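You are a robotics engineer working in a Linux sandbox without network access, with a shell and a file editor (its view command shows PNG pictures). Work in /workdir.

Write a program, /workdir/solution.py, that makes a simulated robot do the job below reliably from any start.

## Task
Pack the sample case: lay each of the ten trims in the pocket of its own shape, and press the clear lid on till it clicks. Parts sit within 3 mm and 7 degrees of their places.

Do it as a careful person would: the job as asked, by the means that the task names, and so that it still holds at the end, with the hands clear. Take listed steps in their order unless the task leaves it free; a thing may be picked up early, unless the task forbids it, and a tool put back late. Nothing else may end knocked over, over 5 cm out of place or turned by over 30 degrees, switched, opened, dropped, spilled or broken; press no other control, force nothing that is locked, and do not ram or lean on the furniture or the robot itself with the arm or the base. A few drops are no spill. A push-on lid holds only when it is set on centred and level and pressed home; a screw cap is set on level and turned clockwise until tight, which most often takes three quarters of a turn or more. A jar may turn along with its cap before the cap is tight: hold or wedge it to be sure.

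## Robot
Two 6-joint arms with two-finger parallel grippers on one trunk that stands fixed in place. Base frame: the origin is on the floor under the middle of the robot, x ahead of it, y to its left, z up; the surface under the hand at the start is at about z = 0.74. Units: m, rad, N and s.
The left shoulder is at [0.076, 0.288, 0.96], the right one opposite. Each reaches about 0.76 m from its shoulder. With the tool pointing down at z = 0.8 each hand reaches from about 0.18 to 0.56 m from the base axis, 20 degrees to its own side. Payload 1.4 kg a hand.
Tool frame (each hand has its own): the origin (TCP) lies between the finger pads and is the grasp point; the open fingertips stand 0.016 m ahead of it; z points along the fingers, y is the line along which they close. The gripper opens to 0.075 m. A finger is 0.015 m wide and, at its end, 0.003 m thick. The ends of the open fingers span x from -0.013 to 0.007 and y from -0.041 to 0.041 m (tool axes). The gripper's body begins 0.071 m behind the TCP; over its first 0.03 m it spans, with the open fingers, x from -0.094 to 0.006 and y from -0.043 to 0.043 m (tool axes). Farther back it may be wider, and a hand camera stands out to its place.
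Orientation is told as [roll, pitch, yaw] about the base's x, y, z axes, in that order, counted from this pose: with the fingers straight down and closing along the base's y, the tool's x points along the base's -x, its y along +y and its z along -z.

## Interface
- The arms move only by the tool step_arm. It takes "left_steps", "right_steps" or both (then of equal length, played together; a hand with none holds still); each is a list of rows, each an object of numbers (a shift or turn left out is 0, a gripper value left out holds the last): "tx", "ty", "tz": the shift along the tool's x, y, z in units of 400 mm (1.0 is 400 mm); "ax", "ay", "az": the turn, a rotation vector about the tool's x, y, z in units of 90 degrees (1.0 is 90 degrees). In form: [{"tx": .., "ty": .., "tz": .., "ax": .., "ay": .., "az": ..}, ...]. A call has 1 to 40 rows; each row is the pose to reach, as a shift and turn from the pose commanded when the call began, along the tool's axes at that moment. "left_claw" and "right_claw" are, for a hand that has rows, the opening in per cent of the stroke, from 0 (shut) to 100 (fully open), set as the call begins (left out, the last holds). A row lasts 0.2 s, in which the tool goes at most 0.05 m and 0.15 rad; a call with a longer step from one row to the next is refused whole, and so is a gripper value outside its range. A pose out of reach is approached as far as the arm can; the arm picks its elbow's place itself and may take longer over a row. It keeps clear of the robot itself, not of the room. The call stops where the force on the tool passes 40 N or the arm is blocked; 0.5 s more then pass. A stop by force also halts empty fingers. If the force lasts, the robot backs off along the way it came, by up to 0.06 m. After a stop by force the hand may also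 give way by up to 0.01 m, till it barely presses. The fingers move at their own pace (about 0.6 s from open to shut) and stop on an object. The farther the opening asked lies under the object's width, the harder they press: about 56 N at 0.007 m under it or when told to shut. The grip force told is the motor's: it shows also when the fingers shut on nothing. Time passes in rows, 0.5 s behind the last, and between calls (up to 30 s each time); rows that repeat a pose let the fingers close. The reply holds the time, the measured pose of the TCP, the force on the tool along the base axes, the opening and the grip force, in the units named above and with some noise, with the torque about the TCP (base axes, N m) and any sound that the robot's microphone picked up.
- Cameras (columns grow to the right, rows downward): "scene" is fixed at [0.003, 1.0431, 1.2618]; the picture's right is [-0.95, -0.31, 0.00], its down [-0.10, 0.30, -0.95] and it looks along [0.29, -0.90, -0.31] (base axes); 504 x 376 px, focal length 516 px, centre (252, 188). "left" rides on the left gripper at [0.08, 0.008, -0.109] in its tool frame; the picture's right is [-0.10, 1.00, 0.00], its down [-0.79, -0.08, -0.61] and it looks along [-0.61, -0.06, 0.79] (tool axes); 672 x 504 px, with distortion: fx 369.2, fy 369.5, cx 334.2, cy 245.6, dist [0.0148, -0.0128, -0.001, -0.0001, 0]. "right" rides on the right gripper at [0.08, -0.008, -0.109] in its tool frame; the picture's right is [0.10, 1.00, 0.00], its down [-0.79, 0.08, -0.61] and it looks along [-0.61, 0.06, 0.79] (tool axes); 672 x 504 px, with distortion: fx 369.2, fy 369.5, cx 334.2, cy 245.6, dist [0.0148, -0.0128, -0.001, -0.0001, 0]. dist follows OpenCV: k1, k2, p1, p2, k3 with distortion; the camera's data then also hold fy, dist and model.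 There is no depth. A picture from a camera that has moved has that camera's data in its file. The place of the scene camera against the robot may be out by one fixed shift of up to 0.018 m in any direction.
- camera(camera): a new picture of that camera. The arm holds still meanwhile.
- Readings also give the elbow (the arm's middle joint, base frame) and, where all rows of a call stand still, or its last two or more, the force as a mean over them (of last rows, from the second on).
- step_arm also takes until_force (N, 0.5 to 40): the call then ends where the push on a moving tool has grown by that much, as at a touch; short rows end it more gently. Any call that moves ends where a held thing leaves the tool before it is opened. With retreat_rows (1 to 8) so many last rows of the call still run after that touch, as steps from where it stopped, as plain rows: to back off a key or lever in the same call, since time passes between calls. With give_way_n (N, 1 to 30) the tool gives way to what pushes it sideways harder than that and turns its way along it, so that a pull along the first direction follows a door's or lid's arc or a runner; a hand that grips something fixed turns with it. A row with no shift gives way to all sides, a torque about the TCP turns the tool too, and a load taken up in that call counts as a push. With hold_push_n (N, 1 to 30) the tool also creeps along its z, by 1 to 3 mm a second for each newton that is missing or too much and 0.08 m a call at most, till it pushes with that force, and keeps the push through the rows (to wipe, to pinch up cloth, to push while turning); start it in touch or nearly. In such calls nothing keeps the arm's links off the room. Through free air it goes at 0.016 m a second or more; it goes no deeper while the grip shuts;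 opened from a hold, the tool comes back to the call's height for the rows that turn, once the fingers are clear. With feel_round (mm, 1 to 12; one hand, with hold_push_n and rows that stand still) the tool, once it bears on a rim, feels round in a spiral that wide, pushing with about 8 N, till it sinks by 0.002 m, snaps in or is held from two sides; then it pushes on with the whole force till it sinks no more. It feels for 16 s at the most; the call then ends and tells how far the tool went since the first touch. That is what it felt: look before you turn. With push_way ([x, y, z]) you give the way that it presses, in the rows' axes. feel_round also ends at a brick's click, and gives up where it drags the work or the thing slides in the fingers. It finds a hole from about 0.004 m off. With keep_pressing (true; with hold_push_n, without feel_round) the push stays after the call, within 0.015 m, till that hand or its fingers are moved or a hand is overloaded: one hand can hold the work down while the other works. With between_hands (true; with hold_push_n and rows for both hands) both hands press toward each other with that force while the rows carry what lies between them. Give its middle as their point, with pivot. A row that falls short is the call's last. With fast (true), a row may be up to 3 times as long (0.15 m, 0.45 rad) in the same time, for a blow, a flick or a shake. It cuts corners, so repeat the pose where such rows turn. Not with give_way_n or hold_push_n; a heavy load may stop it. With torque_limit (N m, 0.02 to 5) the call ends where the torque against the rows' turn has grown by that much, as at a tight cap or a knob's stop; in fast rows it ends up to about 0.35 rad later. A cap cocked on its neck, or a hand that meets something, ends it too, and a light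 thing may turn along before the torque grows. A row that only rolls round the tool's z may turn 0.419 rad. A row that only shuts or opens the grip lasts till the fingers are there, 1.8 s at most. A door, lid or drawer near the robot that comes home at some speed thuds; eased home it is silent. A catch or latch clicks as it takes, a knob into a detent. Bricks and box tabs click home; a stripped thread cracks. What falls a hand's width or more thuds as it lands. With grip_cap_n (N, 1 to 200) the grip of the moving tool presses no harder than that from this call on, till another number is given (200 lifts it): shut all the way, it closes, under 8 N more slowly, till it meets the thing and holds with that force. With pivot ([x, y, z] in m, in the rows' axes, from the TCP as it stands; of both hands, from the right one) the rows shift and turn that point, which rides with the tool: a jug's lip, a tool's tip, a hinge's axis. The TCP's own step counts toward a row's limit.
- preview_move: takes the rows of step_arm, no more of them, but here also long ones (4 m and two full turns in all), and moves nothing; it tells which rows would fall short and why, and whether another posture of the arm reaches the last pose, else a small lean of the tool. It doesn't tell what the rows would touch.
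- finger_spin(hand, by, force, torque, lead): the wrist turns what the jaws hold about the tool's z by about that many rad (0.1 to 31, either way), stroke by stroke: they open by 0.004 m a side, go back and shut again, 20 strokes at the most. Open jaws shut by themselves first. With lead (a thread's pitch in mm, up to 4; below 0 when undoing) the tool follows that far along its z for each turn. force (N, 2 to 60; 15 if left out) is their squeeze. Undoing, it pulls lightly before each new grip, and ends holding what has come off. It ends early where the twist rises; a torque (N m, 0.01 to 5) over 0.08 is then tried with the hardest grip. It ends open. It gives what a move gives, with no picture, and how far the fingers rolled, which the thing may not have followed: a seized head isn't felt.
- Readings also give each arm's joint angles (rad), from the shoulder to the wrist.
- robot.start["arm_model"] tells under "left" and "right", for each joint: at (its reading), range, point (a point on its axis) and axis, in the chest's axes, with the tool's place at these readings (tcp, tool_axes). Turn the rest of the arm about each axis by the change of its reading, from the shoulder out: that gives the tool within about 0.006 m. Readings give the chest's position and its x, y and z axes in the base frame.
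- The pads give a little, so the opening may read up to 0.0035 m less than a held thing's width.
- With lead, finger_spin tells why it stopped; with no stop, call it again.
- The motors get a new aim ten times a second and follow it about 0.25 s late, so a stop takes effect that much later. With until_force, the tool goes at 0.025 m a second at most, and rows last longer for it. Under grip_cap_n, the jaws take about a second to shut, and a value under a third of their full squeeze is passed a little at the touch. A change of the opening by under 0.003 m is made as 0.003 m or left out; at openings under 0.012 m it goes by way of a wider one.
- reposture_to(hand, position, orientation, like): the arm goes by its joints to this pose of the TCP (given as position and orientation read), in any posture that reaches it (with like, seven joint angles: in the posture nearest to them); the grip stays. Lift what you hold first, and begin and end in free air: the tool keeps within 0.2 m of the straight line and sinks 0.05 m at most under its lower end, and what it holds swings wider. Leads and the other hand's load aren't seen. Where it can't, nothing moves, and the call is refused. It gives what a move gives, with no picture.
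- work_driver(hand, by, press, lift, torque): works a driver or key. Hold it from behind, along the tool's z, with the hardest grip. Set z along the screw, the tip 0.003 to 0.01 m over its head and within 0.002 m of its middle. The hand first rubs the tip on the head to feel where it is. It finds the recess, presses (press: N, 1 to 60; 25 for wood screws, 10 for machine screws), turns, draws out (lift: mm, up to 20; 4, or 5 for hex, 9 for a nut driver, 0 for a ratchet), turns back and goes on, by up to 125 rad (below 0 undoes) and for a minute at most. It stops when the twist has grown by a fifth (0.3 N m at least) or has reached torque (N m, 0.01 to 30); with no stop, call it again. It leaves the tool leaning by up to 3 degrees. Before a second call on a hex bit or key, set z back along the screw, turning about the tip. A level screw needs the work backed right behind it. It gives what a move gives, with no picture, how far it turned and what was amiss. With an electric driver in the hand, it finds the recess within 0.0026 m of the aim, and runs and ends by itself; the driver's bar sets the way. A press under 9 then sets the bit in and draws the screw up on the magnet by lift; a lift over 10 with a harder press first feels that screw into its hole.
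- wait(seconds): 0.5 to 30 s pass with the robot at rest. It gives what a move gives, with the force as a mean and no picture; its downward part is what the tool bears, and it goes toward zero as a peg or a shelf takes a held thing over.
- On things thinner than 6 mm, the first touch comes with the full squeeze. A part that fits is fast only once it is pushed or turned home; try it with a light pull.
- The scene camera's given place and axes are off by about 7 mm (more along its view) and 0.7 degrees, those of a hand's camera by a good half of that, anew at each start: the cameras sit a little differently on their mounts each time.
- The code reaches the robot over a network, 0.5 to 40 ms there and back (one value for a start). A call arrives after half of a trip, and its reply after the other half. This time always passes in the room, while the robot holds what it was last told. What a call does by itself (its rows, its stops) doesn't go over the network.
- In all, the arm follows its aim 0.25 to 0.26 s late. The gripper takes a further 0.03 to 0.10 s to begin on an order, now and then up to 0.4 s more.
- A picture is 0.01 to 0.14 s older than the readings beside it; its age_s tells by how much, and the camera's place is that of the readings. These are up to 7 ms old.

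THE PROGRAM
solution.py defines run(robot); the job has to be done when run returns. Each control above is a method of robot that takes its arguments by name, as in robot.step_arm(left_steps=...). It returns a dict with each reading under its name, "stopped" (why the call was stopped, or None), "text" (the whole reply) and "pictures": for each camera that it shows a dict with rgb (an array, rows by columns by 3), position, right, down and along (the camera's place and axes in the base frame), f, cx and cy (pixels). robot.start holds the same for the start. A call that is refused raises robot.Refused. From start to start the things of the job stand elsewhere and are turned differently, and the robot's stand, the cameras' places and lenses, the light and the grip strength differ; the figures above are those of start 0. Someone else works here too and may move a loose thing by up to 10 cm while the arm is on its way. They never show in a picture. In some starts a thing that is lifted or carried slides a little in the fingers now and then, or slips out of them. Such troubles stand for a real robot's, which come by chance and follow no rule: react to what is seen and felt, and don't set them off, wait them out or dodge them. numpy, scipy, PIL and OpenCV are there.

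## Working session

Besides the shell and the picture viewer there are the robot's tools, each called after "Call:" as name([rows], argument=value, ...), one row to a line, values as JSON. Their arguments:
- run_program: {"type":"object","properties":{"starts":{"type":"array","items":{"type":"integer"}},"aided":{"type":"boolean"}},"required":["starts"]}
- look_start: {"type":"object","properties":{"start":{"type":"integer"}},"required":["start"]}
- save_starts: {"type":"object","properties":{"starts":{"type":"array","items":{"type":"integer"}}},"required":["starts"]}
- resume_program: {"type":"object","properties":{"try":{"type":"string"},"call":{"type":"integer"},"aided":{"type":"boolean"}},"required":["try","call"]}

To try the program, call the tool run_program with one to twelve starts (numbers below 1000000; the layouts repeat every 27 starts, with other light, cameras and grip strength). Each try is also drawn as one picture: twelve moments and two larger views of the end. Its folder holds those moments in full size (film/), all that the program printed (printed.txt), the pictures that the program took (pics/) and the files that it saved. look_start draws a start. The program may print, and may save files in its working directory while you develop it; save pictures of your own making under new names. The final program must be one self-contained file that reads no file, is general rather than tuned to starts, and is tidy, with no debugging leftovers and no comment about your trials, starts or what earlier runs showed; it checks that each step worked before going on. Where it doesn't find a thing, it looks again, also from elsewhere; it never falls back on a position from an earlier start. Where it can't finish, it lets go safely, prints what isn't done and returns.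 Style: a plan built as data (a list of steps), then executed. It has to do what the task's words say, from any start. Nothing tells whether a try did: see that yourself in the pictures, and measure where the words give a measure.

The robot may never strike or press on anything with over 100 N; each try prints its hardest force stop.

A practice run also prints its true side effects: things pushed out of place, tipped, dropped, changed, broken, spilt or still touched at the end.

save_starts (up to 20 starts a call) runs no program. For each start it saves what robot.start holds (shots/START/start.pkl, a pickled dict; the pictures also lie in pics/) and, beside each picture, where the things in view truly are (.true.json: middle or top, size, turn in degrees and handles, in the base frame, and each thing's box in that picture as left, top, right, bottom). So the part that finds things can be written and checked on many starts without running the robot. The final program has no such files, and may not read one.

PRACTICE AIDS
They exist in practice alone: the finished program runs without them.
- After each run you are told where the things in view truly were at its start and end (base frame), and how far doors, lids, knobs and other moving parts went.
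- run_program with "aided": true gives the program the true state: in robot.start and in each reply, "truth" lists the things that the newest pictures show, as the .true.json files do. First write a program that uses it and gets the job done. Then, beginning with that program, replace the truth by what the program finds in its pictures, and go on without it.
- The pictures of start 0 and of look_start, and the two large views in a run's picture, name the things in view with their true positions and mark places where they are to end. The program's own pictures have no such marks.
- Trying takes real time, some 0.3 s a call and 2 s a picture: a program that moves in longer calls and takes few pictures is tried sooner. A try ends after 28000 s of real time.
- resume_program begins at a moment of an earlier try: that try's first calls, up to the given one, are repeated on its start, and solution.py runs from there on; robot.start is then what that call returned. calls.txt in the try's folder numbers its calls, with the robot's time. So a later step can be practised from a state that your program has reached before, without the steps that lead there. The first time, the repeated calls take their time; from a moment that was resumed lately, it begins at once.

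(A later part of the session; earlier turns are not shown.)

```bash
cd /workdir; cat src/job.py
```

```text
# -------------------------------------------------------------------- the job

# Where the left hand looks from to survey the table: x, y, yaw and lean; the right hand mirrors it.
SURVEY = [(0.24, 0.40, 0.0, 0.0), (0.36, 0.38, 0.0, 0.05), (0.47, 0.36, 0.0, 0.2), (0.46, 0.28, 0.1, 0.45),
          (0.50, 0.10, 0.0, 0.45), (0.44, 0.10, 0.0, 0.15), (0.32, 0.10, 0.0, 0.0), (0.22, 0.08, 0.0, 0.0)]
# How far a thing is expected to be from where it was thought: along and about its x, y and z.
LYING, ASKEW = (0.004, 0.004, 0.001, 0.01, 0.01, 0.15), (0.004, 0.004, 0.003, 0.12, 0.12, 0.15)
HELD, CASE_NEAR = (0.002, 0.001, 0.001, 0.02, 0.03, 0.03), (0.004, 0.004, 0.0015, 0.006, 0.006, 0.02)
NO_LOAD = np.zeros((0, 3))


class Changed(Setback):
    """A thing is not where it was, through no fault of the move."""


class Hidden(Setback):
    """A picture cannot show a thing."""


class Stuck(Setback):
    """There is no way on for now."""


def viewpoint(target, yaw, lean, distance):
    """The tool pose from which the hand's camera sees a point well clear of the fingers."""
    R = tool_pose(0, 0, 0, yaw, lean)
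    return shift(*(target - apply(R, np.array([0.08, 0, -0.109]) + distance * np.array([-0.39, 0, 0.92])))) @ R


def nearest_turn(part, found, place):
    """Of the poses that leave a part looking the same, the one most like a given one."""
    if len(part.shape.turns) > 2:
        return found @ pose(rz(yaw_of(inv(found) @ place)))
    return min((found @ pose(rz(math.radians(turn))) for turn in part.shape.turns), key=lambda T: apart(T, place, 1.0))


def off_seat(part, found):
    """Shift and turn of a part, given in the case's frame, from its seat."""
    return untwist(inv(nearest_turn(part, part.seats[0], found)) @ found)


def is_seated(part, found):
    off = off_seat(part, found)
    return np.hypot(*off[:2]) < 0.0028 and off[2] < 0.002 and np.hypot(*off[3:5]) < 0.07 and abs(off[5]) < 0.11


def parallax(views, point):
    """The widest angle, about, between the lines of sight of some pictures to a point."""
    sights = [(view.camera[:3, 3] - point) / np.linalg.norm(view.camera[:3, 3] - point) for view in views]
    return max((np.linalg.norm(a - b) for a, b in itertools.combinations(sights, 2)), default=0.0)


def in_frame(view, frame):
    """A copy of a view with its camera's pose given in another frame."""
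    view = copy.copy(view)
    view.camera = inv(frame) @ view.camera
    return view


class Job:
    def __init__(self, robot):
        self.arms = {side: Arm(robot, side) for side in SIDE}
        self.bench = Bench()
        self.busy = set(self.arms.values())
        self.last_seen = {}
        self.failed = {part: [] for part in TRIMS + [LID]}
        self.troubled = set()       # the parts with which a move has gone wrong
        self.alarms = set()
        self.case_lost = False
        self.moves = 0

    # ---- moving about

    def heights(self):
        terrain = Terrain(self.bench) if self.bench.corners else None

        def heights(P):
            plinth = (PLINTH[1] - TABLE + 0.005) * (P[:, 0] < PLINTH[0] + 0.025)
            return np.maximum(terrain.heights(P)[:, 3] if terrain else 0.11, plinth)

        return heights

    def park(self, arms):
        for arm in self.busy & set(arms):
            travel(arm, PARK * (SIDE[arm.side], 1, 1, 1, 1, 1), self.heights(), rest=0)
            self.busy.discard(arm)
            arm.synced = False

    def go(self, arm, q, load=NO_LOAD, opening=None):
        self.park(self.busy - {arm})
        self.busy.add(arm)
        if not arm.synced and arm.tool[2, 3] > TABLE + 0.07:
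            arm.sync()
        travel(arm, q, self.heights(), load, opening)
        if not arm.synced:
            arm.sync()

    def back_off(self):
        """Lets go of whatever is still held and lifts the hands clear."""
        for arm in self.busy:
            if arm.holding:
                arm.play([arm.aimed_joints], arm.width + 0.009)
            rise = TABLE + 0.09 - arm.tool[2, 3]
            if rise > 0:
                lift(arm, rise)

    def viewpoints(self, arm, target, count, distances):
        """Postures, as unlike each other as can be, from which an arm's camera sees a point."""
        heights, options = self.heights(), []
        for turn, lean, distance in itertools.product(np.linspace(-1.7, 1.7, 7), (-0.15, 0.15, 0.45), distances):
            tool = viewpoint(target, bearing(arm, target) + turn, lean, distance)
            q, P = can_reach(arm, tool, FULL_OPEN, 0.15), apply(tool, hand_surface(FULL_OPEN))
            if q is not None and np.all(P[:, 2] > TABLE + heights(P) + 0.015):
                options.append(q)
        chosen = [arm.joints]
        for _ in range(min(count, len(options))):
            chosen.append(max(options, key=lambda q: min(np.linalg.norm((q - c) * (2, 2, 2, 1, 1.5, 0.7)) for c in chosen)))
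        return sorted(chosen[1:], key=lambda q: q[5])

    def views_from(self, arm, postures):
        """Pictures from those of the postures that the arm gets to."""
        for q in postures:
            try:
                self.go(arm, q, opening=FULL_OPEN)
            except Setback as setback:
                dbg('NO VIEW', setback)
                self.back_off()
                continue
            yield arm.look()

    def views_of(self, target, count, distances=(0.25, 0.32)):
        """Pictures of a point, from the nearer arm first."""
        for arm in sorted(self.arms.values(), key=lambda arm: -SIDE[arm.side] * target[1]):
            yield from self.views_from(arm, self.viewpoints(arm, target, count, distances))

    def sweep(self, arm):
        """Pictures of an arm's side of the table."""
        sign = SIDE[arm.side]
        return self.views_from(arm, [inverse(arm.side, tool_pose(x, y * sign, 0.92, yaw * sign, lean))
                                     for x, y, yaw, lean in SURVEY])

    # ---- looking

    def survey(self):
        """Looks over the table with each hand, and learns the arms' errors from the pictures of the case."""
        calibration, views, showing = Calibration(self.arms), {}, {}

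        def shows_case(view, centre, half):
            fit = search_case(view, centre, half, {})
            if fit.share > 0.75 and fit.count > 450:
                calibration.add_case(view, fit.place)
                return True
            return False

        for arm in self.arms.values():
            views[arm] = list(self.sweep(arm))
            if not views[arm]:
                raise Setback("an arm does not move")
            arm.eye = fit_fingers(views[arm], arm.mount, arm.width)[0]
            showing[arm] = [view for view in views[arm] if shows_case(arm.place_view(view), (0.38, 0.04), (0.22, 0.3))]
        if not calibration.places:
            raise Setback("the case was not seen")
        for arm in reversed(self.arms.values()):
            for view in self.views_from(arm, self.viewpoints(arm, calibration.case[:3, 3], 5, (0.25, 0.32))):
                views[arm].append(view)
                if shows_case(view, calibration.case[:2, 3], (0.12, 0.12)):
                    showing[arm].append(view)
        if min(map(len, showing.values())) < 3:
            raise Setback("the case was not seen often enough")
        points = grid((0, 0, 0), (0.12, 0.06), 0.002).reshape(-1, 3)
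        points = apply(calibration.case, points[CASE.bright.depth(points) > 2])
        for arm in self.arms.values():
            arm.white = median_tint(map(arm.place_view, showing[arm][-4:]), points)
        dbg('calibrated', len(calibration.sightings), round(calibration.solve()), len(calibration.places), [np.round(a.errors * 1e3) for a in self.arms.values()])
        self.bench.case = calibration.case
        views = [arm.place_view(view) for arm in views for view in views[arm]]
        self.find(TRIMS + [LID], views)
        self.bench.carve(views)
        self.bench.corners = self.bench.blocks()
        keep('bench', relief=self.bench.relief, upright=self.bench.upright, case=self.bench.case, loose={p.name: T for p, T in self.bench.loose.items()}, arms={s: (a.errors, a.eye, a.white) for s, a in self.arms.items()})

    def leeway(self, part, place):
        """How freely a part at a place may be fitted: on the case it need not lie flat."""
        return ASKEW if self.bench.on_case(apply(place, part.rim)) and place[2, 3] > TABLE + 0.003 else LYING

    def tops(self, view, part):
        """Where the part's top would be for each patch of its colour, on the table, the case or the lid."""
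        bench, eye, tops = self.bench, view.camera[:3, 3], []
        for spot in colour_spots(view, part, 4):
            on_case, on_lid = (toward(eye, spot[None], TABLE + level + part.height)[0] for level in (0.019, LID.TOP))
            if bench.on_case(on_case, 0.06 if part is LID else 0.005):
                tops.append((on_case, ASKEW))
            if part is not LID and LID in bench.loose and np.all(
                    np.abs(apply(inv(bench.loose[LID]), on_lid)[:2]) < LID.PLATE.max(0) / 1000):
                tops.append((on_lid, LYING))
            if not bench.on_case(spot):
                tops.append((spot, LYING))
        return tops

    def find(self, parts, views):
        """Searches pictures for parts. The surest sightings are taken first, and no two may share a place."""
        leads = [(np.linalg.norm(top - view.camera[:3, 3]), view, part, top, sigma)
                 for view, part in itertools.product(views, parts) for top, sigma in self.tops(view, part)]
        sightings, sure = [], set()
        for distance, view, part, top, sigma in sorted(leads, key=lambda lead: lead[0]):
            if part not in sure:
                fit = search_part(view, part, top, sigma)
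                score = fit.score * min(1.0, fit.cover / (0.5 if part is LID else 0.85))
                if score > 0.76:
                    sightings.append((score - 0.3 * distance - 0.06 * (sigma is ASKEW), part, fit.place))
                if score > 0.9 and sigma is LYING:
                    sure.add(part)
        found = set()
        for score, part, place in sorted(sightings, key=lambda sighting: -sighting[0]):
            others = [other for thing, other in self.bench.places().items() if LID not in (thing, part) and thing is not part]
            if part not in found and all(np.linalg.norm((place - other)[:3, 3] * (1, 1, 1.5)) > 0.012 for other in others):
                found.add(part)
                self.bench.loose[part] = place
                dbg('found', part.name, score, place[:3, 3], round(math.degrees(yaw_of(place))), tilt_of(place))
        return found

    def lose(self, part, place):
        self.bench.loose.pop(part, None)
        self.bench.packed.pop(part, None)
        self.last_seen[part] = place[:3, 3]

    def locate(self, part):
        """Looks for a part where it was last, then in the case, then all over the table."""
        spots = [self.last_seen.pop(part)] if part in self.last_seen else []
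        near = [itertools.islice(self.views_of(spot, 3), 3) for spot in spots + [self.bench.case[:3, 3]]]
        for view in itertools.chain(*near, *map(self.sweep, self.arms.values())):
            if self.find([part], [view]):
                self.make_sure(part)
                if part in self.bench.places():
                    return
        self.last_seen.pop(part, None)
        raise Stuck(f"the {part.name} was not found")

    def make_sure(self, part):
        """One picture does not tell how a trim lies on the case, so it is looked at from more sides."""
        if part is not LID and part in self.bench.loose and self.leeway(part, self.bench.loose[part]) is ASKEW:
            self.examine([part])

    def locate_case(self):
        for view in itertools.chain(self.views_of(self.bench.case[:3, 3], 3), *map(self.sweep, self.arms.values())):
            with contextlib.suppress(Changed):
                return self.refit_case(view)
        raise Stuck("the case was not found")

    def refit_case(self, view, held=()):
        """The case's pose as this picture shows it; it is searched for if it is not where it was."""
        bench = self.bench
        view = masked(view, [*held, *((part, place) for part, place in bench.loose.items() if part is not LID)])
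        fit = fit_case(view, bench.case, bench.packed, CASE_NEAR)
        dbg('  case', round(fit.share, 2), fit.count, np.round(untwist(inv(bench.case) @ fit.place) * 1e3, 1))
        if fit.share < 0.55 or fit.count < 90:
            fit = search_case(view, bench.case[:2, 3], (0.13, 0.13), bench.packed)
            dbg('  case searched', round(fit.share, 2), fit.count, np.round(untwist(inv(bench.case) @ fit.place) * 1e3, 1))
            if fit.share < 0.7 or fit.count < 150:
                self.case_lost = True
                raise Changed("the case is not where it was")
        bench.case, self.case_lost = levelled(fit.place, TABLE + INSERT_TOP), False
        return fit.place

    def refit(self, view, part, place):
        """A loose part's pose as this picture shows it."""
        if part is not LID and in_view(view, part, place) < 0.3:
            raise Hidden(f"the {part.name} is hidden")
        sigma = self.leeway(part, place)
        fit = fit_turned([view], part, place, sigma, span=0.006, feet=sigma is LYING)
        if fit.share < 0.8:
            other = search_part(view, part, apply(place, (0, 0, part.height)), sigma)
            fit = other if other.share > fit.share + 0.05 and other.count > fit.count else fit
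        dbg('  refit', part.name, round(fit.share, 2), round(fit.score, 2), round(fit.cover, 2), np.round(untwist(inv(place) @ fit.place) * 1e3, 1))
        keep('refit', part=part.name, seen=inv(view.camera) @ fit.place, share=fit.share, side=view.posture.side, camera=view.camera, width=view.width)
        if fit.share < 0.6 or fit.cover < 0.25:
            if self.behind_lid(view, part, place) or fit.share > 0.4 and apart(fit.place, place, part.radius) < 0.003:
                raise Hidden(f"the {part.name} is partly hidden")
            self.lose(part, place)
            self.find([part], [view])
            raise Changed(f"the {part.name} is not where it was")
        self.bench.loose[part] = nearest_turn(part, fit.place, place)
        return self.bench.loose[part]

    def behind_lid(self, view, part, place):
        """Whether the lid, which mirrors when seen at a slant, is in the way to a trim on the table."""
        lid = self.bench.loose.get(LID)
        return (part is not LID and lid is not None and place[2, 3] < TABLE + 0.003
                and in_view(masked(view, [(LID, lid)], 0), part, place) < 0.8 * in_view(view, part, place))

    def watch(self, view, part):
        """Notices if something that lies near a part has been moved."""
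        for other, place in list(self.bench.loose.items()):
            near = apart(place, self.bench.loose[part], 0.0) < 0.13 + other.radius
            if near and other is not part and (part, other) not in self.alarms:
< truncated lines 297-316 >
...id, round(other.share, 2), round(other.cover, 2), np.round(untwist(inv(place) @ other.place) * 1e3, 1))
        keep('held', part=part.name, seen=inv(view.camera) @ fit.place, share=fit.share, side=view.posture.side, camera=view.camera, width=view.width, prior=held)
        if fit.share < 0.5:
            raise Setback(f"the {part.name} is not as it should be in the hand")
        return nearest_turn(part, inv(tool) @ fit.place, held), slid

    def judge(self, part, views, guess):
        """Notes how a trim lies, from pictures and a guess that are given in the case's frame."""
        fit = fit_turned(views, part, guess, ASKEW, feet=False)
        dbg('  seated', part.name, len(views), round(fit.share, 2), round(fit.cover, 2), np.round(off_seat(part, fit.place) * 1e3, 1), is_seated(part, fit.place))
        keep('seated', part=part.name, seen=inv(views[0].camera) @ fit.place, share=fit.share, side=views[0].posture.side, camera=self.bench.case @ views[0].camera, width=views[0].width, case=self.bench.case, off=off_seat(part, fit.place), views=len(views))
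        self.lose(part, self.bench.case @ guess)
        if fit.share > 0.6 and is_seated(part, fit.place):
            self.bench.packed[part] = levelled(fit.place, -POCKET_DEPTH)
        elif fit.share > 0.6:
            self.bench.loose[part] = self.bench.case @ fit.place

    def examine(self, parts):
        """Looks at trims on the case till each has been seen from well apart, and notes how they lie."""
        bench = self.bench
        guesses = {part: inv(bench.case) @ bench.places()[part] for part in parts}
        showing = {part: [] for part in parts}
        middle = apply(bench.case, np.mean([guess[:3, 3] for guess in guesses.values()], 0))
        for view in self.views_of(middle, 4, (0.19, 0.24)):
            with contextlib.suppress(Changed):
                view = in_frame(view, self.refit_case(view))
                for part in parts:
                    if in_view(view, part, guesses[part]) > 0.95:
                        showing[part].append(view)
            if all(parallax(showing[part], guesses[part][:3, 3]) > 0.45 for part in parts):
                break
        for part in parts:
            if showing[part]:
                self.judge(part, showing[part], guesses[part])
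            elif self.case_lost:
                raise Changed("the case is not where it was")

    # ---- handling

    def approach(self, part, hold, opening):
        """Brings the hand just over a part, looking on the way; gives the landing and the part's place."""
        arm, place = hold.arm, self.bench.loose[part]
        landing = Landing(arm, place @ hold.tool, part.CLEAR)
        hover = shift(z=0.01 + part.height - apply(hold.tool, hand_surface(opening)[:2 * len(FINGER_SURFACE)])[:, 2].min())

        def look():
            view = arm.look()
            seen = self.refit(view, part, place)
            if apart(seen, place, part.radius) > 0.012:
                raise Changed(f"the {part.name} has moved")
            self.watch(view, part)
            return seen

        tool = place @ hold.tool
        back = UP - tool[:3, 2]
        above = can_reach(arm, shift(*0.075 * back / np.linalg.norm(back)) @ tool, opening)
        self.go(arm, raised(arm, landing.joints(tool), 0.075) if above is None else above, opening=opening)
        place = look()
        for slack in (0.005, 0.005, 0.006, 0.007, 0.008):
            if np.linalg.norm(landing.go(hover @ place @ hold.tool)) < slack:
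                with contextlib.suppress(Hidden):
                    place = look()
                return landing, place
        raise Setback(f"the hand does not get over the {part.name}")

    def drag(self, part, move):
        arm, way = move.hold.arm, (move.place - self.bench.loose[part])[:3, 3]
        landing, place = self.approach(part, move.hold, 0.04)
        arm.play([arm.aimed_joints], 0.0)
        landing.go(place @ move.hold.tool)
        self.lose(part, move.place)
        landing.pull(place @ move.hold.tool, way, 3.5)
        arm.play([arm.aimed_joints] * 2, FULL_OPEN)
        if not self.find([part], [arm.look()]):
            self.locate(part)
        dbg('  dragged', (self.bench.loose[part] - place)[:3, 3] if part in self.bench.loose else None, way)
        if (self.bench.places()[part] - place)[:3, 3] @ way < 0.3 * way @ way:
            raise Setback(f"the {part.name} did not follow the fingertips")

    def take(self, part, hold, spare):
        """Grips a part, up to `spare` lower than planned, and lifts it a little; gives its pose in the tool's frame."""
        arm, grip = hold.arm, hold.grip
        landing, place = self.approach(part, hold, grip.opening)
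        for slack in (1.0, 1.2, 1.5, 1.8, 2.0, 2.0, 2.0):
            miss = landing.go(place @ hold.tool)
            if -0.0011 * slack - spare < miss[2] < 0.0011 * slack and np.hypot(*miss[:2]) < 0.0024 * slack:
                break
        else:
            raise Setback(f"the hand does not get down to the {part.name}")
        held = inv(arm.tool) @ place
        held[1, 3] -= apply(held, grip.middle)[1]
        held = held @ hold.tool @ inv(hold.settled)
        self.lose(part, place)
        arm.play([arm.aimed_joints], 0.0)
        dbg('  gripped', arm.width, grip.width, arm.reply[arm.side + '_grasp_force'])
        if not -(0.0065 if grip.firm else 0.012) < arm.width - grip.width < 0.005:
            arm.play([arm.aimed_joints], grip.opening)
            raise Setback(f"the {part.name} was not gripped")
        lift(arm, 0.03)
        return held

    def over(self, part, arm, held, target):
        """Carries a part to above a place; gives the landing."""
        tool = target @ inv(held)
        landing = Landing(arm, tool, part.CLEAR)
        self.go(arm, raised(arm, landing.joints(tool), 0.04 + part.CLEAR), apply(held, part.rim))
        return landing

    def let_go(self, arm):
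        """Opens the fingers and lifts them off; gives a picture from there."""
        arm.play([arm.aimed_joints], arm.width + 0.009)
        lift(arm, 0.045)
        return arm.look()

    def set_down(self, part, hold, held, place):
        """Lays the held part on the table."""
        arm = hold.arm
        landing = self.over(part, arm, held, place)
        with contextlib.suppress(Setback):
            held = self.refit_held(arm.look(), arm, part, held)[0]
        tool = place @ inv(held)
        if pose_cost(arm, shift(z=0.002) @ tool, arm.width, Terrain(self.bench)) == math.inf or arm.solve(tool) is None:
            tool = place @ hold.settled
            tool = shift(z=max(0.0, place[2, 3] - apply(tool @ held, part.rim)[:, 2].min())) @ tool
        landing.go(shift(z=0.012) @ tool)
        landing.go(shift(z=-0.001) @ tool, learn=False)
        self.lose(part, place)
        self.refit(self.let_go(arm), part, levelled(tool @ held, place[2, 3]))

    def seat(self, part, arm, gripped, seat):
        """Lowers the held part into its seat, till a picture shows that it is in; gives the landing."""
        def sight(low=False):
            nonlocal gripped, target
            view, case = arm.look(), self.bench.case
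            held, slid = self.refit_held(view, arm, part, gripped)
            gripped, place = held if slid else gripped, view.camera @ inv(arm.eye) @ held
            if not (low and part is LID):
                target = self.refit_case(view, [(part, place)]) @ seat
            if apart(self.bench.case, case, 0.1) > 0.015:
                raise Changed("the case has moved")
            tool = target @ inv(held)
            if pose_cost(arm, shift(z=0.005) @ tool, arm.width, Terrain(self.bench)) == math.inf:
                raise Setback(f"the {part.name} cannot be seated as it is held")
            return tool, inv(target) @ place, apply(inv(held), hand_surface(arm.width))[:, 2].min()

        target = self.bench.case @ seat
        landing = self.over(part, arm, gripped, target)
        tool, off, tips = sight()
        nudge = np.zeros(3)
        for attempt in range(6):
            landing.go(shift(z=part.CLEAR) @ tool)
            tool, off, tips = sight()
            depth = 0.001 if part is LID else max(POCKET_DEPTH - tips, 0.0) - 0.0005
            landing.go(shift(*nudge + depth * UP) @ tool, learn=False)
            tool, off, tips = sight(low=True)
            slack = CASE.pockets.depth(apply(seat @ off, part.rim)).min() / 1000
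            dbg('  over seat', np.round(untwist(off) * 1e3, 1), 'tips', round(tips * 1e3, 1), 'slack', float(slack * 1e3))
            keep('over', part=part.name, off=off, tips=tips, slack=slack)
            if part is LID:
                if off[2, 3] < 0.005 and np.hypot(*off[:2, 3]) < 0.003:
                    return landing
            elif off[2, 3] < 0.003 and slack > -0.001 or slack > 0.0003 and (off[2, 3] < depth + 0.003 or attempt > 1):
                return landing
            aside = (self.bench.case @ seat)[:3, :2] @ off[:2, 3]
            nudge = np.clip(nudge - 0.6 * aside, -0.0025, 0.0025)
        raise Setback(f"the {part.name} does not go into its seat")

    def deliver(self, part, move, held):
        arm, bench = move.hold.arm, self.bench
        arm.clicked = False
        landing = self.seat(part, arm, held, move.seat)
        if part is LID:
            landing.press(34)
        bench.packed[part] = move.seat
        view = self.let_go(arm)
        if part is LID:
            if not arm.clicked:
                self.lose(LID, bench.case)
                raise Setback("the lid did not click")
            return
        self.judge(part, [in_frame(view, self.refit_case(view))], move.seat)

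    def carry_out(self, part, move):
        """Makes one move. Where it fails, what is still held is laid on the table."""
        hold, origin = move.hold, self.bench.loose[part]
        dbg('MOVE', part.name, hold.arm.side, round(math.degrees(hold.lean)), 'drag' if hold.grip is None else (round(math.degrees(hold.grip.turn)), 'firm' if hold.grip.firm else 'loose', 'relay' if move.seat is None else 'direct'), move.cost)
        held = None
        self.moves += 1
        try:
            if hold.grip is None:
                self.drag(part, move)
                return
            held = self.take(part, hold, 0.002 if move.seat is None else 0.0)
            if move.seat is None:
                self.set_down(part, hold, held, move.place)
            else:
                self.deliver(part, move, held)
        except Setback as setback:
            dbg('SETBACK', setback)
            if not isinstance(setback, Changed) or part in self.troubled:
                self.failed[part].append(hold)
            self.troubled.add(part)
            if held is not None and hold.arm.holding:
                back = self.planner(part).put_back(hold, hold.arm.tool @ held)
                self.set_down(part, hold, held, back.place if back else origin)
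            elif part not in self.bench.places():
                self.last_seen[part] = hold.arm.tool[:3, 3] * (1, 1, 0) + TABLE * UP
            raise

    # ---- the steps

    def planner(self, part, bench=None):
        return Planner(bench or self.bench, self.arms.values(), part, self.failed[part])

    def pack(self, part):
        """Brings a part into its seat, by as many moves as that takes."""
        bench = self.bench
        for _ in range(12):
            if self.case_lost:
                self.locate_case()
            for other in [other for other in self.last_seen if other not in bench.places() and other is not part]:
                with contextlib.suppress(Stuck):
                    self.locate(other)
            self.make_sure(part)
            if part not in bench.places():
                self.locate(part)
            if part in bench.packed:
                return
            move = (self.planner(part).next_move(bench.loose[part])
                    or self.planner(part, bench.narrowed()).next_move(bench.loose[part]))
            if move is None:
                self.lose(part, bench.loose[part])
                raise Stuck(f"the {part.name} cannot be reached")
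            self.carry_out(part, move)
        if part not in bench.packed:
            raise Stuck(f"the {part.name} took too many moves")

    def make_room(self):
        """Moves the lid aside if it lies in the way to the trims that are left."""
        bench = self.bench
        left = [place for part, place in bench.loose.items() if part is not LID]
        if left and LID in bench.loose:
            move = self.planner(LID).make_room(bench.loose[LID], left)
            if move:
                self.carry_out(LID, move)

    def inspect(self):
        """Looks at all the packed trims once more, unless the lid may lie over them."""
        bench = self.bench
        if bench.packed and not (LID in self.last_seen and LID not in bench.loose
                                 or LID in bench.loose and self.leeway(LID, bench.loose[LID]) is ASKEW):
            self.examine(list(bench.packed))

    def close(self):
        if any(trim not in self.bench.packed for trim in TRIMS):
            raise Stuck("not every trim is in its pocket")
        self.pack(LID)


# ------------------------------------------------------------------- the plan


@dataclass
class Step:
    title: str
    action: object      # does the step, or raises a Setback
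    tries: int = 4


def make_plan(job, first):
    """The steps that are still to do, as far as they can be told from what is known."""
    bench = job.bench
    if not bench.corners:
        return [Step("survey the table", job.survey, 2)]
    left = [trim for trim in TRIMS if trim not in bench.packed]
    left.sort(key=lambda trim: reach_to(bench.loose[trim]) if trim in bench.loose else 0.0)
    return ([] if first else [Step("move the lid out of the way", job.make_room)]) + [
        *(Step(f"lay the {trim.name} in its pocket", functools.partial(job.pack, trim)) for trim in left),
        Step("check the pockets", job.inspect), Step("press the lid on", job.close, 1)]


def execute(job, plan):
    for step in plan:
        for _ in range(step.tries):
            try:
                step.action()
                break
            except Setback as setback:
                print(f"{step.title}: {setback}")
                dbg('FAILED', step.title, setback)
                with contextlib.suppress(Setback):
                    job.back_off()
                if isinstance(setback, Stuck):
                    break


def run(robot):
    job = Job(robot)
    moves = []
    while LID not in job.bench.packed and len(moves) < 10 and moves.count(job.moves) < 3:
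        moves.append(job.moves)
        execute(job, make_plan(job, len(moves) < 3))
    with contextlib.suppress(Setback):
        job.park(job.arms.values())
    undone = [part.name for part in TRIMS + [LID] if part not in job.bench.packed]
    print("not done: " + ", ".join(undone) if undone else "the case is packed and closed")
```

```bash
cd /workdir; sed -n 294,320p src/job.py; cat src/motion.py src/arm.py
```

```text
        for other, place in list(self.bench.loose.items()):
            near = apart(place, self.bench.loose[part], 0.0) < 0.13 + other.radius
            if near and other is not part and (part, other) not in self.alarms:
                fit = fit_part([view], other, place, self.leeway(other, place), span=0.006)
                if fit.share < 0.6 and fit.cover > (0.2 if other is LID else 0.9):
                    self.alarms.add((part, other))
                    self.lose(other, place)
                    raise Changed(f"the {other.name} is not where it was")

    def refit_held(self, view, arm, part, held):
        """The held part's pose in the tool's frame as this picture shows it, and whether it has slid."""
        tool = view.camera @ inv(arm.eye)
        place = tool @ held
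        fit = fit_part([view], part, place, HELD, turn=yaw_of(inv(held)))
        dbg('  held', round(fit.share, 2), round(fit.score, 2), round(fit.cover, 2), np.round(untwist(inv(place) @ fit.place) * 1e3, 1))
        slid = fit.share < 0.7 or apart(nearest_turn(part, fit.place, place), place, part.radius / 2) > 0.0025
        if slid:
            fits = [fit_part([view], part, fit.place, ASKEW, span=0.006),
                    search_part(view, part, apply(place, (0, 0, part.height)), ASKEW)]
            other = max(fits, key=lambda other: other.share + 0.05 * (other is fits[0]))
            slid = other.share > fit.share + 0.05
            fit = other if slid else fit
            dbg('  held again', slid, round(other.share, 2), round(other.cover, 2), np.round(untwist(inv(place) @ other.place) * 1e3, 1))
        keep('held', part=part.name, seen=inv(view.camera) @ fit.place, share=fit.share, side=view.posture.side, camera=view.camera, width=view.width, prior=held)
        if fit.share < 0.5:
            raise Setback(f"the {part.name} is not as it should be in the hand")
        return nearest_turn(part, inv(tool) @ fit.place, held), slid

# --------------------------------------------------------------------- motion

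PARK = np.array([0.8, -0.1, 0.0, -0.3, 0.0, 0.0])


def within_range(q):
    return np.clip(q, JOINT_LOW + 0.005, JOINT_HIGH - 0.005)


def raised(arm, q, rise):
    """A posture with the hand higher: straight up where that is in reach, else turned about the shoulder."""
    straight = arm.solve(shift(z=rise) @ arm.tool_at(q)) if rise else q
    if straight is not None:
        return straight
    points = chain(arm.side, q)[1]
    turn = math.atan2(rise, np.hypot(*(points[3] - points[1])[:2]))
    return np.clip(q + turn * np.array([0, -1, 0, 1, 0, 0]), JOINT_LOW + JOINT_MARGIN, JOINT_HIGH - JOINT_MARGIN)


def lift(arm, rise):
    """Lifts the hand straight up, each joint's command leading by what friction will take."""
    q = arm.joints
    step = raised(arm, q, rise) - q
    lead = np.where(step > 0, arm.lags[1], arm.lags[0]) * np.minimum(np.abs(step) / 0.02, 1)
    arm.play([within_range(raised(arm, q, rise * part) + lead) for part in (0.25, 0.5, 1, 1)])


def travel(arm, goal, heights, load=np.zeros((0, 3)), opening=None, rest=2):
    """Goes to a posture by the joints, high enough over the heights, with a load's points in the tool's frame."""
    body = np.r_[hand_surface(max(arm.width, opening or 0)), load]
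    start = arm.joints
    ends = np.array([arm.tool_at(q) for q in (start, goal)])
    steps = 2 + int(np.linalg.norm(np.diff([apply(T, body) for T in ends], axis=0), axis=2).max() / 0.025)
    line = np.linspace(start, goal, steps)
    rises, gap = [], 0.042 if len(load) else 0.03
    for q in line:
        P = apply(arm.tool_at(q), body)
        rises.append(max(0.0, float(np.max(heights(P) + TABLE + gap - P[:, 2]))))
    path = [raised(arm, q, max(rises[max(i - 1, 0):i + 2])) for i, q in enumerate(line)]
    if max(rises[:2]) > 0.012:
        lift(arm, max(rises[:2]))
    arm.play(path + [goal] * (1 + rest), opening)


def pressing(side, q, force):
    """How far the commands must lie beyond a posture for the fingertips to exert a force."""
    tips = forward(side, q)[:3, 2] * TIP_AHEAD
    return jacobian(side, q).T @ np.r_[force, np.cross(tips, force)] / STIFFNESS


class Landing:
    """Brings the tool straight down to a pose. Friction leaves every joint behind its command, so each
    one is first set sliding the same way every time, and the lag that is left is learned and made up for.
    That run-up is not straight, so it ends at a height that clears what is round the goal."""
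    RUN_UP, ROW = 0.028, 0.0028

    def __init__(self, arm, goal, clear):
        self.arm, self.clear = arm, clear
        self.way = np.where(self.joints(goal) >= self.joints(goal, 0.02), 1.0, -1.0)
        self.index = ((self.way > 0).astype(int), np.arange(6))
        self.lag, self.samples = arm.lags[self.index], 0.2

    def joints(self, tool, rise=0.0):
        q = self.arm.solve(shift(z=rise) @ tool, 0.03)
        if q is None:
            raise Setback("a pose is out of reach")
        return q

    def go(self, goal, learn=True):
        descent = [self.joints(goal, rise) + PLAY * self.way for rise in np.linspace(self.clear, 0, 1 + round(self.clear / self.ROW))]
        middle, end = descent[0], descent[-1]
        top = middle - self.way * np.maximum(np.abs(middle - raised(self.arm, middle, 0.016)), self.RUN_UP)
        back = self.lag * (np.abs(end - middle) > 0.01)
        rows = [middle - back] * 2 + [top - self.lag] * 2
        rows += [q + self.lag for q in (*np.linspace(top, middle, 6), *descent[1:], end, end, end)]
        self.arm.play([within_range(q) for q in rows])
        if learn:
            self.samples += 1
            lag = self.way * np.clip(self.way * self.arm.posture.lag, -0.3 * BAND, 1.7 * BAND)
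            self.lag = self.lag + (lag - self.lag) / min(self.samples, 3)
            self.arm.lags[self.index] += 0.3 * (self.lag - self.arm.lags[self.index])
        miss = self.arm.tool[:3, 3] - goal[:3, 3]
        keep('landing', side=self.arm.side, goal=goal, end=end, top=top, way=self.way, lag=self.arm.posture.lag, q=self.arm.joints, miss=miss, learn=learn)
        dbg('  landed', np.round(miss * 1e3, 1), 'dq', np.round((self.arm.joints - end) * 1e3), 'lag', np.round(self.arm.posture.lag * 1e3))
        return miss

    def pull(self, start, way, force):
        """Presses down with the fingertips and draws them along a level way."""
        side, length = self.arm.side, np.linalg.norm(way)
        path = np.array([self.joints(shift(*way * s) @ start) for s in np.linspace(0, 1, 2 + int(length / 0.006))])
        lag = BAND * np.clip((path[-1] - path[0]) / 0.05, -1, 1)
        rows = [path[0] + pressing(side, path[0], -UP * force * s) for s in (0.4, 0.7, 1, 1, 1)]
        rows += [q + lag + pressing(side, q, force * (0.4 * way / length - UP)) for q in (*path, path[-1])]
        rows += [path[-1] + lag + pressing(side, path[-1], -UP * force * s) for s in (0.7, 0.35, 0)]
        self.arm.play(rows)
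        lift(self.arm, 0.08)

    def press(self, most):
        """Pushes straight down, harder by steps, till a click is heard or the force is too much; then eases off."""
        arm, start, depth = self.arm, self.arm.tool, 0.0
        while depth < 0.15 and not arm.clicked and arm.reply[arm.side + "_contact_force"][2] < most:
            depth += 0.012 if arm.reply[arm.side + "_contact_force"][2] < most - 12 else 0.006
            arm.play([self.joints(start, -depth) + self.lag] * 2)
            dbg('  press', depth, arm.reply[arm.side + "_contact_force"], arm.clicked)
        arm.play([self.joints(start, -depth * s) for s in (0.8, 0.6, 0.4, 0.2, 0, 0)])

# ---------------------------------------------------------------------- arms

# How far friction leaves each joint behind its command, and its link behind its motor.
BAND = np.array([0.0085, 0.024, 0.020, 0.019, 0.014, 0.016])
PLAY = np.array([0.0035, 0.0017, 0.0, 0.001, 0.002, 0.0015])
STIFFNESS = np.array([80.0, 80.0, 80.0, 10.0, 10.0, 10.0])
# An arm's errors: six joint offsets, the sag of three joints per N m, and its base's shift and tilt.
ERROR_MEAN = np.r_[np.zeros(6), 0.0008, 0.0009, 0.0087, np.zeros(4), -0.013]
ERROR_SIGMA = np.r_[0.01, 0.012, 0.012, 0.06, 0.04, 0.06, 0.0004, 0.0006, 0.002, 0.02, 0.01, 0.004, 0.007, 0.007]
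ROW_SHIFT, ROW_TURN, MOST_ROWS, CALL_TURN, JOINT_MARGIN = 0.035, 0.12, 40, 2.4, 0.05


class Setback(Exception):
    """Something did not go as planned; the step looks again and goes on from there."""


def loads(side, q):
    """Torque of the arm's own weight about each joint."""
    tool, points, axes = chain(side, q)
    centres = np.array([*(points[1:4] + points[2:5]) / 2, points[4], apply(tool, (-0.04, 0, -0.1))])
    masses = np.triu(np.ones((6, 5)), -1) * (1.2, 1.0, 0.45, 0.4, 0.8)
    arms = masses @ centres - masses.sum(1, keepdims=True) * points
    return 9.81 * (arms[:, 0] * axes[:, 1] - arms[:, 1] * axes[:, 0])


def jacobian(side, q):
    tool, points, axes = chain(side, q)
    return np.c_[np.cross(axes, tool[:3, 3] - points), axes].T


@dataclass
class Posture:
    """What the motors tell of an arm."""
    side: str
    joints: np.ndarray
    lag: np.ndarray
    tool: np.ndarray


def joint_error(side, q, errors):
    J = jacobian(side, q)
    drift = J.T @ np.linalg.solve(J @ J.T + 1e-4 * np.eye(6), np.r_[errors[9:12], 0, 0, 0])
    return errors[:6] + np.r_[0, errors[6:9], 0, 0] * loads(side, q) + drift


def base_error(side, errors):
    base = shift(BASE_X, BASE_Y * SIDE[side], SHOULDER_Z)
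    return base @ twist(np.r_[0, 0, 0, errors[12:], 0]) @ inv(base)


def true_tool(posture, errors):
    side, q = posture.side, posture.joints
    links = q + joint_error(side, q, errors) - PLAY * np.tanh(posture.lag / 0.005)
    return base_error(side, errors) @ forward(side, links) @ inv(forward(side, q)) @ posture.tool


def error_slopes(posture, tool):
    """How the tool's true shift and turn change with each of the arm's errors."""
    side, q = posture.side, posture.joints
    J = jacobian(side, q)
    lever = tool[:3, 3] - (BASE_X, BASE_Y * SIDE[side], SHOULDER_Z)
    tilts = np.c_[np.cross(np.eye(3)[:2], lever), np.eye(3)[:2]].T
    return np.c_[J, (J * loads(side, q))[:, 1:4], np.eye(6)[:, :3], tilts]


class Arm:
    def __init__(self, robot, side):
        self.robot, self.side = robot, side
        self.reply = robot.start
        self.aim = read_pose(robot.start, side)
        self.aimed_joints = self.joints
        self.mount = inv(self.aim) @ camera_pose(robot.start["pictures"][side])
        self.eye = self.mount
        self.errors = ERROR_MEAN.copy()
        self.white = None
        self.lags = np.array([-BAND, BAND])     # as learned, for a joint going down and going up
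        self.synced = self.clicked = False

    @property
    def joints(self):
        q = joints_from_reading(self.side, self.reply[self.side + "_joint angles"])
        miss = self.reply[self.side + "_position"] - forward(self.side, q)[:3, 3]
        J = jacobian(self.side, q)[:3]
        return q + J.T @ np.linalg.solve(J @ J.T + 0.01 * np.eye(3), miss)

    @property
    def width(self):
        return self.reply[self.side + "_width"]

    @property
    def holding(self):
        return self.width > 0.004 and self.reply[self.side + "_grasp_force"] > 10

    @property
    def posture(self):
        q = self.joints
        return Posture(self.side, q, self.aimed_joints - q, forward(self.side, q))

    @property
    def tool(self):
        return true_tool(self.posture, self.errors)

    def tool_at(self, q):
        return base_error(self.side, self.errors) @ forward(self.side, q + joint_error(self.side, q, self.errors))

    def links(self, tool):
        """The true joint angles for a true pose, or None; a quick test of reach."""
        links = inverse(self.side, inv(base_error(self.side, self.errors)) @ tool, JOINT_MARGIN)
        return links if links is not None and links[2] + FORE_ANGLE > LEAST_BEND else None

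    def solve(self, tool, margin=JOINT_MARGIN):
        """The joint readings that put the tool at a true pose, or None."""
        links = inverse(self.side, inv(base_error(self.side, self.errors)) @ tool, margin / 2)
        if links is None:
            return None
        q = links - self.errors[:6]
        for _ in range(40):
            miss = links - q - joint_error(self.side, q, self.errors)
            q = q + miss * min(1.0, 0.3 + 0.5 * abs(q[2] + FORE_ANGLE))
            if np.abs(miss).max() < 2e-4:
                within = np.all(q > JOINT_LOW + margin) and np.all(q < JOINT_HIGH - margin)
                return q if within and q[2] + FORE_ANGLE > LEAST_BEND else None
        return None

    def play(self, path, opening=None, **options):
        """Commands the joint postures of a path, one a row, with more rows where a step is too long."""
        postures, q = [], self.aimed_joints
        for goal in path:
            reach = np.linalg.norm(jacobian(self.side, (q + goal) / 2).reshape(2, 3, 6) @ (goal - q), axis=1)
            rows = max(1, math.ceil(max(reach[0] / ROW_SHIFT, reach[1] / ROW_TURN, np.abs(goal - q).max() / 0.2)))
            postures += [q + (goal - q) * (i + 1) / rows for i in range(rows)]
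            q = goal
        if opening is not None:
            options[self.side + "_claw"] = float(np.clip(100 * opening / FULL_OPEN, 0, 100))
        while postures:
            turns = [np.linalg.norm(untwist(inv(self.aim) @ forward(self.side, q))[3:]) for q in postures[:MOST_ROWS]]
            rows = next((i for i, turn in enumerate(turns) if turn > CALL_TURN), MOST_ROWS)
            self.send(postures[:rows], options)
            postures = postures[rows:]

    def send(self, postures, options):
        units = np.repeat((0.4, math.pi / 2), 3)
        steps = [untwist(inv(self.aim) @ forward(self.side, q)) / units for q in postures]
        rows = [dict(zip(("tx", "ty", "tz", "ax", "ay", "az"), step.tolist())) for step in steps]
        if "fall short" in self.robot.preview_move(**{self.side + "_steps": rows})["text"]:
            raise Setback("the way is out of reach")
        self.reply = self.robot.step_arm(**{self.side + "_steps": rows}, **options)
        self.clicked |= any(sound in str(self.reply.get("heard")) for sound in ("snap", "click"))
        if self.reply.get("heard"): dbg('HEARD', self.reply["heard"])
        self.aimed_joints, self.aim = postures[-1], forward(self.side, postures[-1])
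        if self.reply["stopped"] or "out of reach" in self.reply["text"]:
            self.aimed_joints, self.aim, self.synced = self.joints, read_pose(self.reply, self.side), False
            raise Setback(self.reply["stopped"] or "the arm fell short")

    def sync(self):
        """Rows count from the commanded pose, which is unknown at the start and after a stop; this sets it anew."""
        side, reply, joints = self.side, self.reply, self.joints
        with contextlib.suppress(self.robot.Refused):
            self.reply = self.robot.reposture_to(hand=side, position=list(reply[side + "_position"]),
                                                 orientation=list(reply[side + "_orientation"]),
                                                 like=list(reply[side + "_joint angles"]))
            self.aimed_joints, self.aim, self.synced = joints, read_pose(reply, side), not self.reply["stopped"]
        dbg('  sync', self.synced, np.round(self.posture.lag * 1e3))

    def look(self):
        picture = self.robot.camera(camera=self.side)["pictures"][self.side]
        view = View(picture)
        view.posture, view.width = self.posture, self.width
        view.posture.tool = camera_pose(picture) @ inv(self.mount)
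        return self.place_view(view)

    def place_view(self, view):
        """Gives a picture the camera's pose, colour balance and blind area as they are known by now."""
        view.camera, view.white = true_tool(view.posture, self.errors) @ self.eye, self.white
        view.clear[:] = 1
        hide_hand(view, self.eye, view.width)
        return view
```

```bash
cd /workdir; cat src/shapes.py; sed -n 1,170p src/geom.py
```

```text
# ------------------------------------------------------- the things' shapes
# Outlines are in millimetres and run anticlockwise.


def rounded(corners, radius):
    corners = np.array(corners, float)
    points = []
    for i, (b, r) in enumerate(zip(corners, np.broadcast_to(radius, len(corners)))):
        u, v = corners[i - 1] - b, corners[(i + 1) % len(corners)] - b
        u, v = u / np.linalg.norm(u), v / np.linalg.norm(v)
        half = math.acos(u @ v) / 2
        centre = b + (u + v) / np.linalg.norm(u + v) * r / math.sin(half)
        spoke = b + u * r / math.tan(half) - centre
        sweep = math.pi - 2 * half
        points += [centre + rz(a)[:2, :2] @ spoke for a in np.linspace(0, sweep, 2 + int(sweep / 0.45))]
    return np.array(points)


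def mirrored(right_half, radius):
    return rounded(list(right_half) + [(-x, y) for x, y in right_half[::-1] if x], radius)


def slot(x, y, w, h, radius=0.8):
    return mirrored([(w / 2, -h / 2), (w / 2, h / 2)], radius) + (x, y)


def arc(x, y, r, start, end, n):
    a = np.radians(np.linspace(start, end, n))
    return np.c_[x + r * np.cos(a), y + r * np.sin(a)]


def ellipse(x, y, w, h):
    return arc(0, 0, 0.5, 0, 350, 36) * (w, h) + (x, y)


def arch(r, foot, corner):
    return np.r_[arc(0, -3, r, 0, 180, 19), arc(corner - r, foot + corner, corner, 180, 270, 5),
                 arc(r - corner, foot + corner, corner, 270, 360, 5)]


def hook_outline():
    return np.r_[arc(0, 13, 10, -66.4, 246.4, 31), [(-4, -12)], arc(-14, -14, 2, 90, 180, 5),
                 arc(-14, -22, 2, 180, 270, 5), arc(14, -22, 2, 270, 360, 5), arc(14, -14, 2, 0, 90, 5), [(4, -12)]]


@dataclass
class Shape:
    name: str
    pocket: tuple       # its place on the insert
    height: float
    tint: tuple         # against the insert's: log brightness, red over green, blue over green
    outline: np.ndarray
    holes: list
    grips: tuple        # direction of the closing line in degrees, and a point on it
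    turns: tuple = (0,)     # the turns in degrees that leave it the same
    alike: tuple = ()       # and those that leave it nearly the same


TRIM_SHAPES = [
    Shape("strap buckle", (-100, 31), 12, (-1.1, 0.0, 0.07), mirrored([(15, -24), (17, -8), (17, 6), (12, 24)], 2),
          [slot(0, -18.5, 23, 4), slot(0, 18.5, 18, 4), slot(11.25, -0.5, 4.5, 13, 1.5), slot(-11.25, -0.5, 4.5, 13, 1.5)],
          ((0, (0, -1)), (90, (0, 0)))),
    Shape("round ring", (-50, 31), 10, (-0.47, -0.86, 0.04), ellipse(0, 0, 34, 34), [ellipse(0, 0, 22, 22)],
          tuple((turn, (0, 0)) for turn in range(0, 180, 15)), tuple(range(0, 360, 15))),
    Shape("wedge cord lock", (0, 31), 13, (-0.52, -0.43, 0.67), mirrored([(13.5, -18), (7, 18)], 3),
          [ellipse(0, -6, 10, 10), slot(0, 9, 5, 8)], ((90, (0, 0)),)),
    Shape("strap slider", (50, 31), 10, (0.19, -0.04, 0.06), slot(0, 0, 33, 24, 3),
          [slot(0, 5, 25, 6), slot(0, -5, 25, 6)], ((90, (0, 0)), (0, (0, 0))), (0, 180)),
    Shape("triangle ring", (100, 31), 10, (-0.26, 0.14, -0.98), mirrored([(20, -14), (0, 22)], 4.5),
          [mirrored([(11.55, -9), (0, 11.8)], 1.5)], ((90, (0, 1.6)), (29, (-3.1, -3.6)), (151, (3.1, -3.6))),
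          alike=(119, 241)),
    Shape("oval cord lock", (-100, -31), 13, (-0.67, 1.06, -0.03), ellipse(0, 0, 32, 19),
          [ellipse(6.5, 0, 6.5, 6.5), ellipse(-6.5, 0, 6.5, 6.5)], ((90, (0, 0)), (0, (0, 0))), (0, 180)),
    Shape("strap hook", (-50, -31), 10, (-0.36, 0.39, 0.73), hook_outline(), [slot(0, -18, 25, 5), ellipse(0, 13, 11, 11)],
          ((90, (0, -0.5)), (0, (0, -1)))),
    Shape("half-round ring", (0, -31), 10, (-0.47, 0.56, -0.76), arch(17, -14, 2), [arch(12, -9, 1.5)],
          ((90, (0, 0)), (0, (0, -6)))),
    Shape("ladder lock", (50, -31), 10, (-0.15, -0.04, 0.12), mirrored([(16.5, -19), (16.5, 12), (8, 21)], 2),
          [slot(0, y, 25, 5) for y in (-12.5, -3.5, 5.5)], ((0, (0, 0)), (90, (0, 1)))),
    Shape("bell cord end", (100, -31), 14, (-0.61, -0.84, -0.46), mirrored([(10, -12), (9, 2), (4.5, 12)], 2),
          [ellipse(0, 5, 5, 5)], ((0, (0, -4)), (90, (0, 0)))),
]
HANDLE_SHAPE = Shape("lid", (0, 0), 48, (-0.97, -0.05, 0.17), slot(0, 0, 70, 16, 3), [], ((90, (0, 0)),), (0, 180))
import contextlib
import copy
import functools
import itertools
import math
import time
from dataclasses import dataclass

import cv2
import numpy as np
from scipy.spatial.transform import Rotation

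# ---------------------------------------------------------------- geometry

DOWN = np.diag([-1.0, 1.0, -1.0])
UP = np.array([0.0, 0.0, 1.0])


def rot(v):
    return cv2.Rodrigues(np.asarray(v, float).reshape(3, 1))[0]


def rotvec(R):
    return Rotation.from_matrix(R).as_rotvec()


def rx(a):
    c, s = math.cos(a), math.sin(a)
    return np.array([[1, 0, 0], [0, c, -s], [0, s, c]])


def ry(a):
    c, s = math.cos(a), math.sin(a)
    return np.array([[c, 0, s], [0, 1, 0], [-s, 0, c]])


def rz(a):
    c, s = math.cos(a), math.sin(a)
    return np.array([[c, -s, 0], [s, c, 0], [0, 0, 1]])


def pose(R=None, p=(0, 0, 0)):
    T = np.eye(4)
    if R is not None:
        T[:3, :3] = R
    T[:3, 3] = p
    return T


def shift(x=0.0, y=0.0, z=0.0):
    return pose(None, (x, y, z))


def inv(T):
    return pose(T[:3, :3].T, -T[:3, :3].T @ T[:3, 3])


def apply(T, P):
    return np.asarray(P) @ T[:3, :3].T + T[:3, 3]


def twist(v):
    """Pose from a shift and a rotation vector."""
    return pose(rot(v[3:6]), v[:3])


def untwist(T):
    return np.r_[T[:3, 3], rotvec(T[:3, :3])]


def wrap(a):
    return (a + math.pi) % (2 * math.pi) - math.pi


def yaw_of(T):
    return math.atan2(T[1, 0], T[0, 0])


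def tilt_of(T):
    return math.acos(min(1.0, abs(T[2, 2])))


def flat(x, y, z, yaw):
    return pose(rz(yaw), (x, y, z))


def levelled(T, z):
    return flat(T[0, 3], T[1, 3], z, yaw_of(T))


def apart(A, B, radius):
    """The most by which points within a radius differ between two poses."""
    step = untwist(inv(A) @ B)
    return np.linalg.norm(step[:3]) + radius * np.linalg.norm(step[3:])


# -------------------------------------------------------------- kinematics
# Joint vector: base turn, shoulder, elbow, wrist pitch, wrist swing, roll;
# all zero with the upper arm upright, the forearm level and the tool down.

SIDE = {"left": 1.0, "right": -1.0}
BASE_X, BASE_Y, SHOULDER_R, SHOULDER_Z = 0.06, 0.3, 0.02, 0.96
UPPER, FORE_X, FORE_Z, WRIST, HAND_X, HAND_Z = 0.264, 0.245, 0.06, 0.074, 0.044, 0.1663
FORE, FORE_ANGLE = math.hypot(FORE_X, FORE_Z), math.atan2(FORE_X, FORE_Z)
LEAST_BEND = 0.22
PLINTH = np.array([0.16, 0.86])     # how far ahead and how high the robot's stand reaches
JOINT_LOW = np.array([-2.5, -1.536, -1.536, -3.107, -1.536, -2.059])
JOINT_HIGH = np.array([2.5, 2.059, 0.8, -0.035, 1.536, 2.059])


def joints_from_reading(side, angles):
    q, s, h = angles, SIDE[side], math.pi / 2
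    return np.array([-s * q[0], q[1], q[3] - h, q[4] - h, s * (q[5] - h), s * q[6]])


def chain(side, q):
    """Tool pose, and a point on each joint's axis with that axis."""
    R1 = rz(q[0])
    p1 = np.array([BASE_X, BASE_Y * SIDE[side], SHOULDER_Z])
    p2 = p1 + R1[:, 0] * SHOULDER_R
    p3 = p2 + (R1 @ ry(q[1]))[:, 2] * UPPER
    p4 = p3 + R1 @ ry(q[1] + q[2]) @ (FORE_X, 0, FORE_Z)
    R4 = R1 @ ry(q[1] + q[2] + q[3])
    p5 = p4 - R4[:, 2] * WRIST
    R5 = R4 @ rx(q[4])
    R = R5 @ rz(q[5]) @ DOWN
    axes = np.array([R1[:, 2], R1[:, 1], R1[:, 1], R1[:, 1], R4[:, 0], R5[:, 2]])
    return pose(R, p5 + R @ (HAND_X, 0, HAND_Z)), np.array([p1, p2, p3, p4, p5, p5]), axes


def forward(side, q):
    return chain(side, q)[0]


def inverse(side, T, margin=0.0):
    """Joints for a tool pose, or None where it is out of reach."""
    w = T[:3, 3] - T[:3, :3] @ (HAND_X, 0, HAND_Z) - (BASE_X, BASE_Y * SIDE[side], SHOULDER_Z)
    turn = math.atan2(w[1], w[0])
    M = rz(-turn) @ T[:3, :3] @ DOWN
    pitch = math.atan2(M[0, 2], M[2, 2])
    swing = -math.asin(max(-1.0, min(1.0, M[1, 2])))
    roll = math.atan2(M[1, 0], M[1, 1])
    r = math.hypot(w[0], w[1]) - SHOULDER_R + WRIST * math.sin(pitch)
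    z = w[2] + WRIST * math.cos(pitch)
    c = (r * r + z * z - UPPER ** 2 - FORE ** 2) / (2 * UPPER * FORE)
    if abs(c) > 1:
        return None
    bend = math.acos(c)
    shoulder = math.atan2(r, z) - math.atan2(FORE * math.sin(bend), UPPER + FORE * math.cos(bend))
    elbow = bend - FORE_ANGLE
    q = np.array([turn, shoulder, elbow, pitch - shoulder - elbow, swing, roll])
    if np.any(q < JOINT_LOW + margin) or np.any(q > JOINT_HIGH - margin):
        return None
    return q


def tool_pose(x, y, z, yaw=0.0, lean=0.0):
    """Fingers down, turned by yaw, and leaning forward about their closing line."""
    return pose(rz(yaw) @ ry(-lean) @ DOWN, (x, y, z))


def read_pose(reply, side):
    R = Rotation.from_euler("xyz", reply[side + "_orientation"]).as_matrix() @ DOWN
    return pose(R, reply[side + "_position"])


def camera_pose(picture):
    R = np.array([picture["right"], picture["down"], picture["along"]], float).T
    u, _, vt = np.linalg.svd(R)
    return pose(u @ vt, picture["position"])
```

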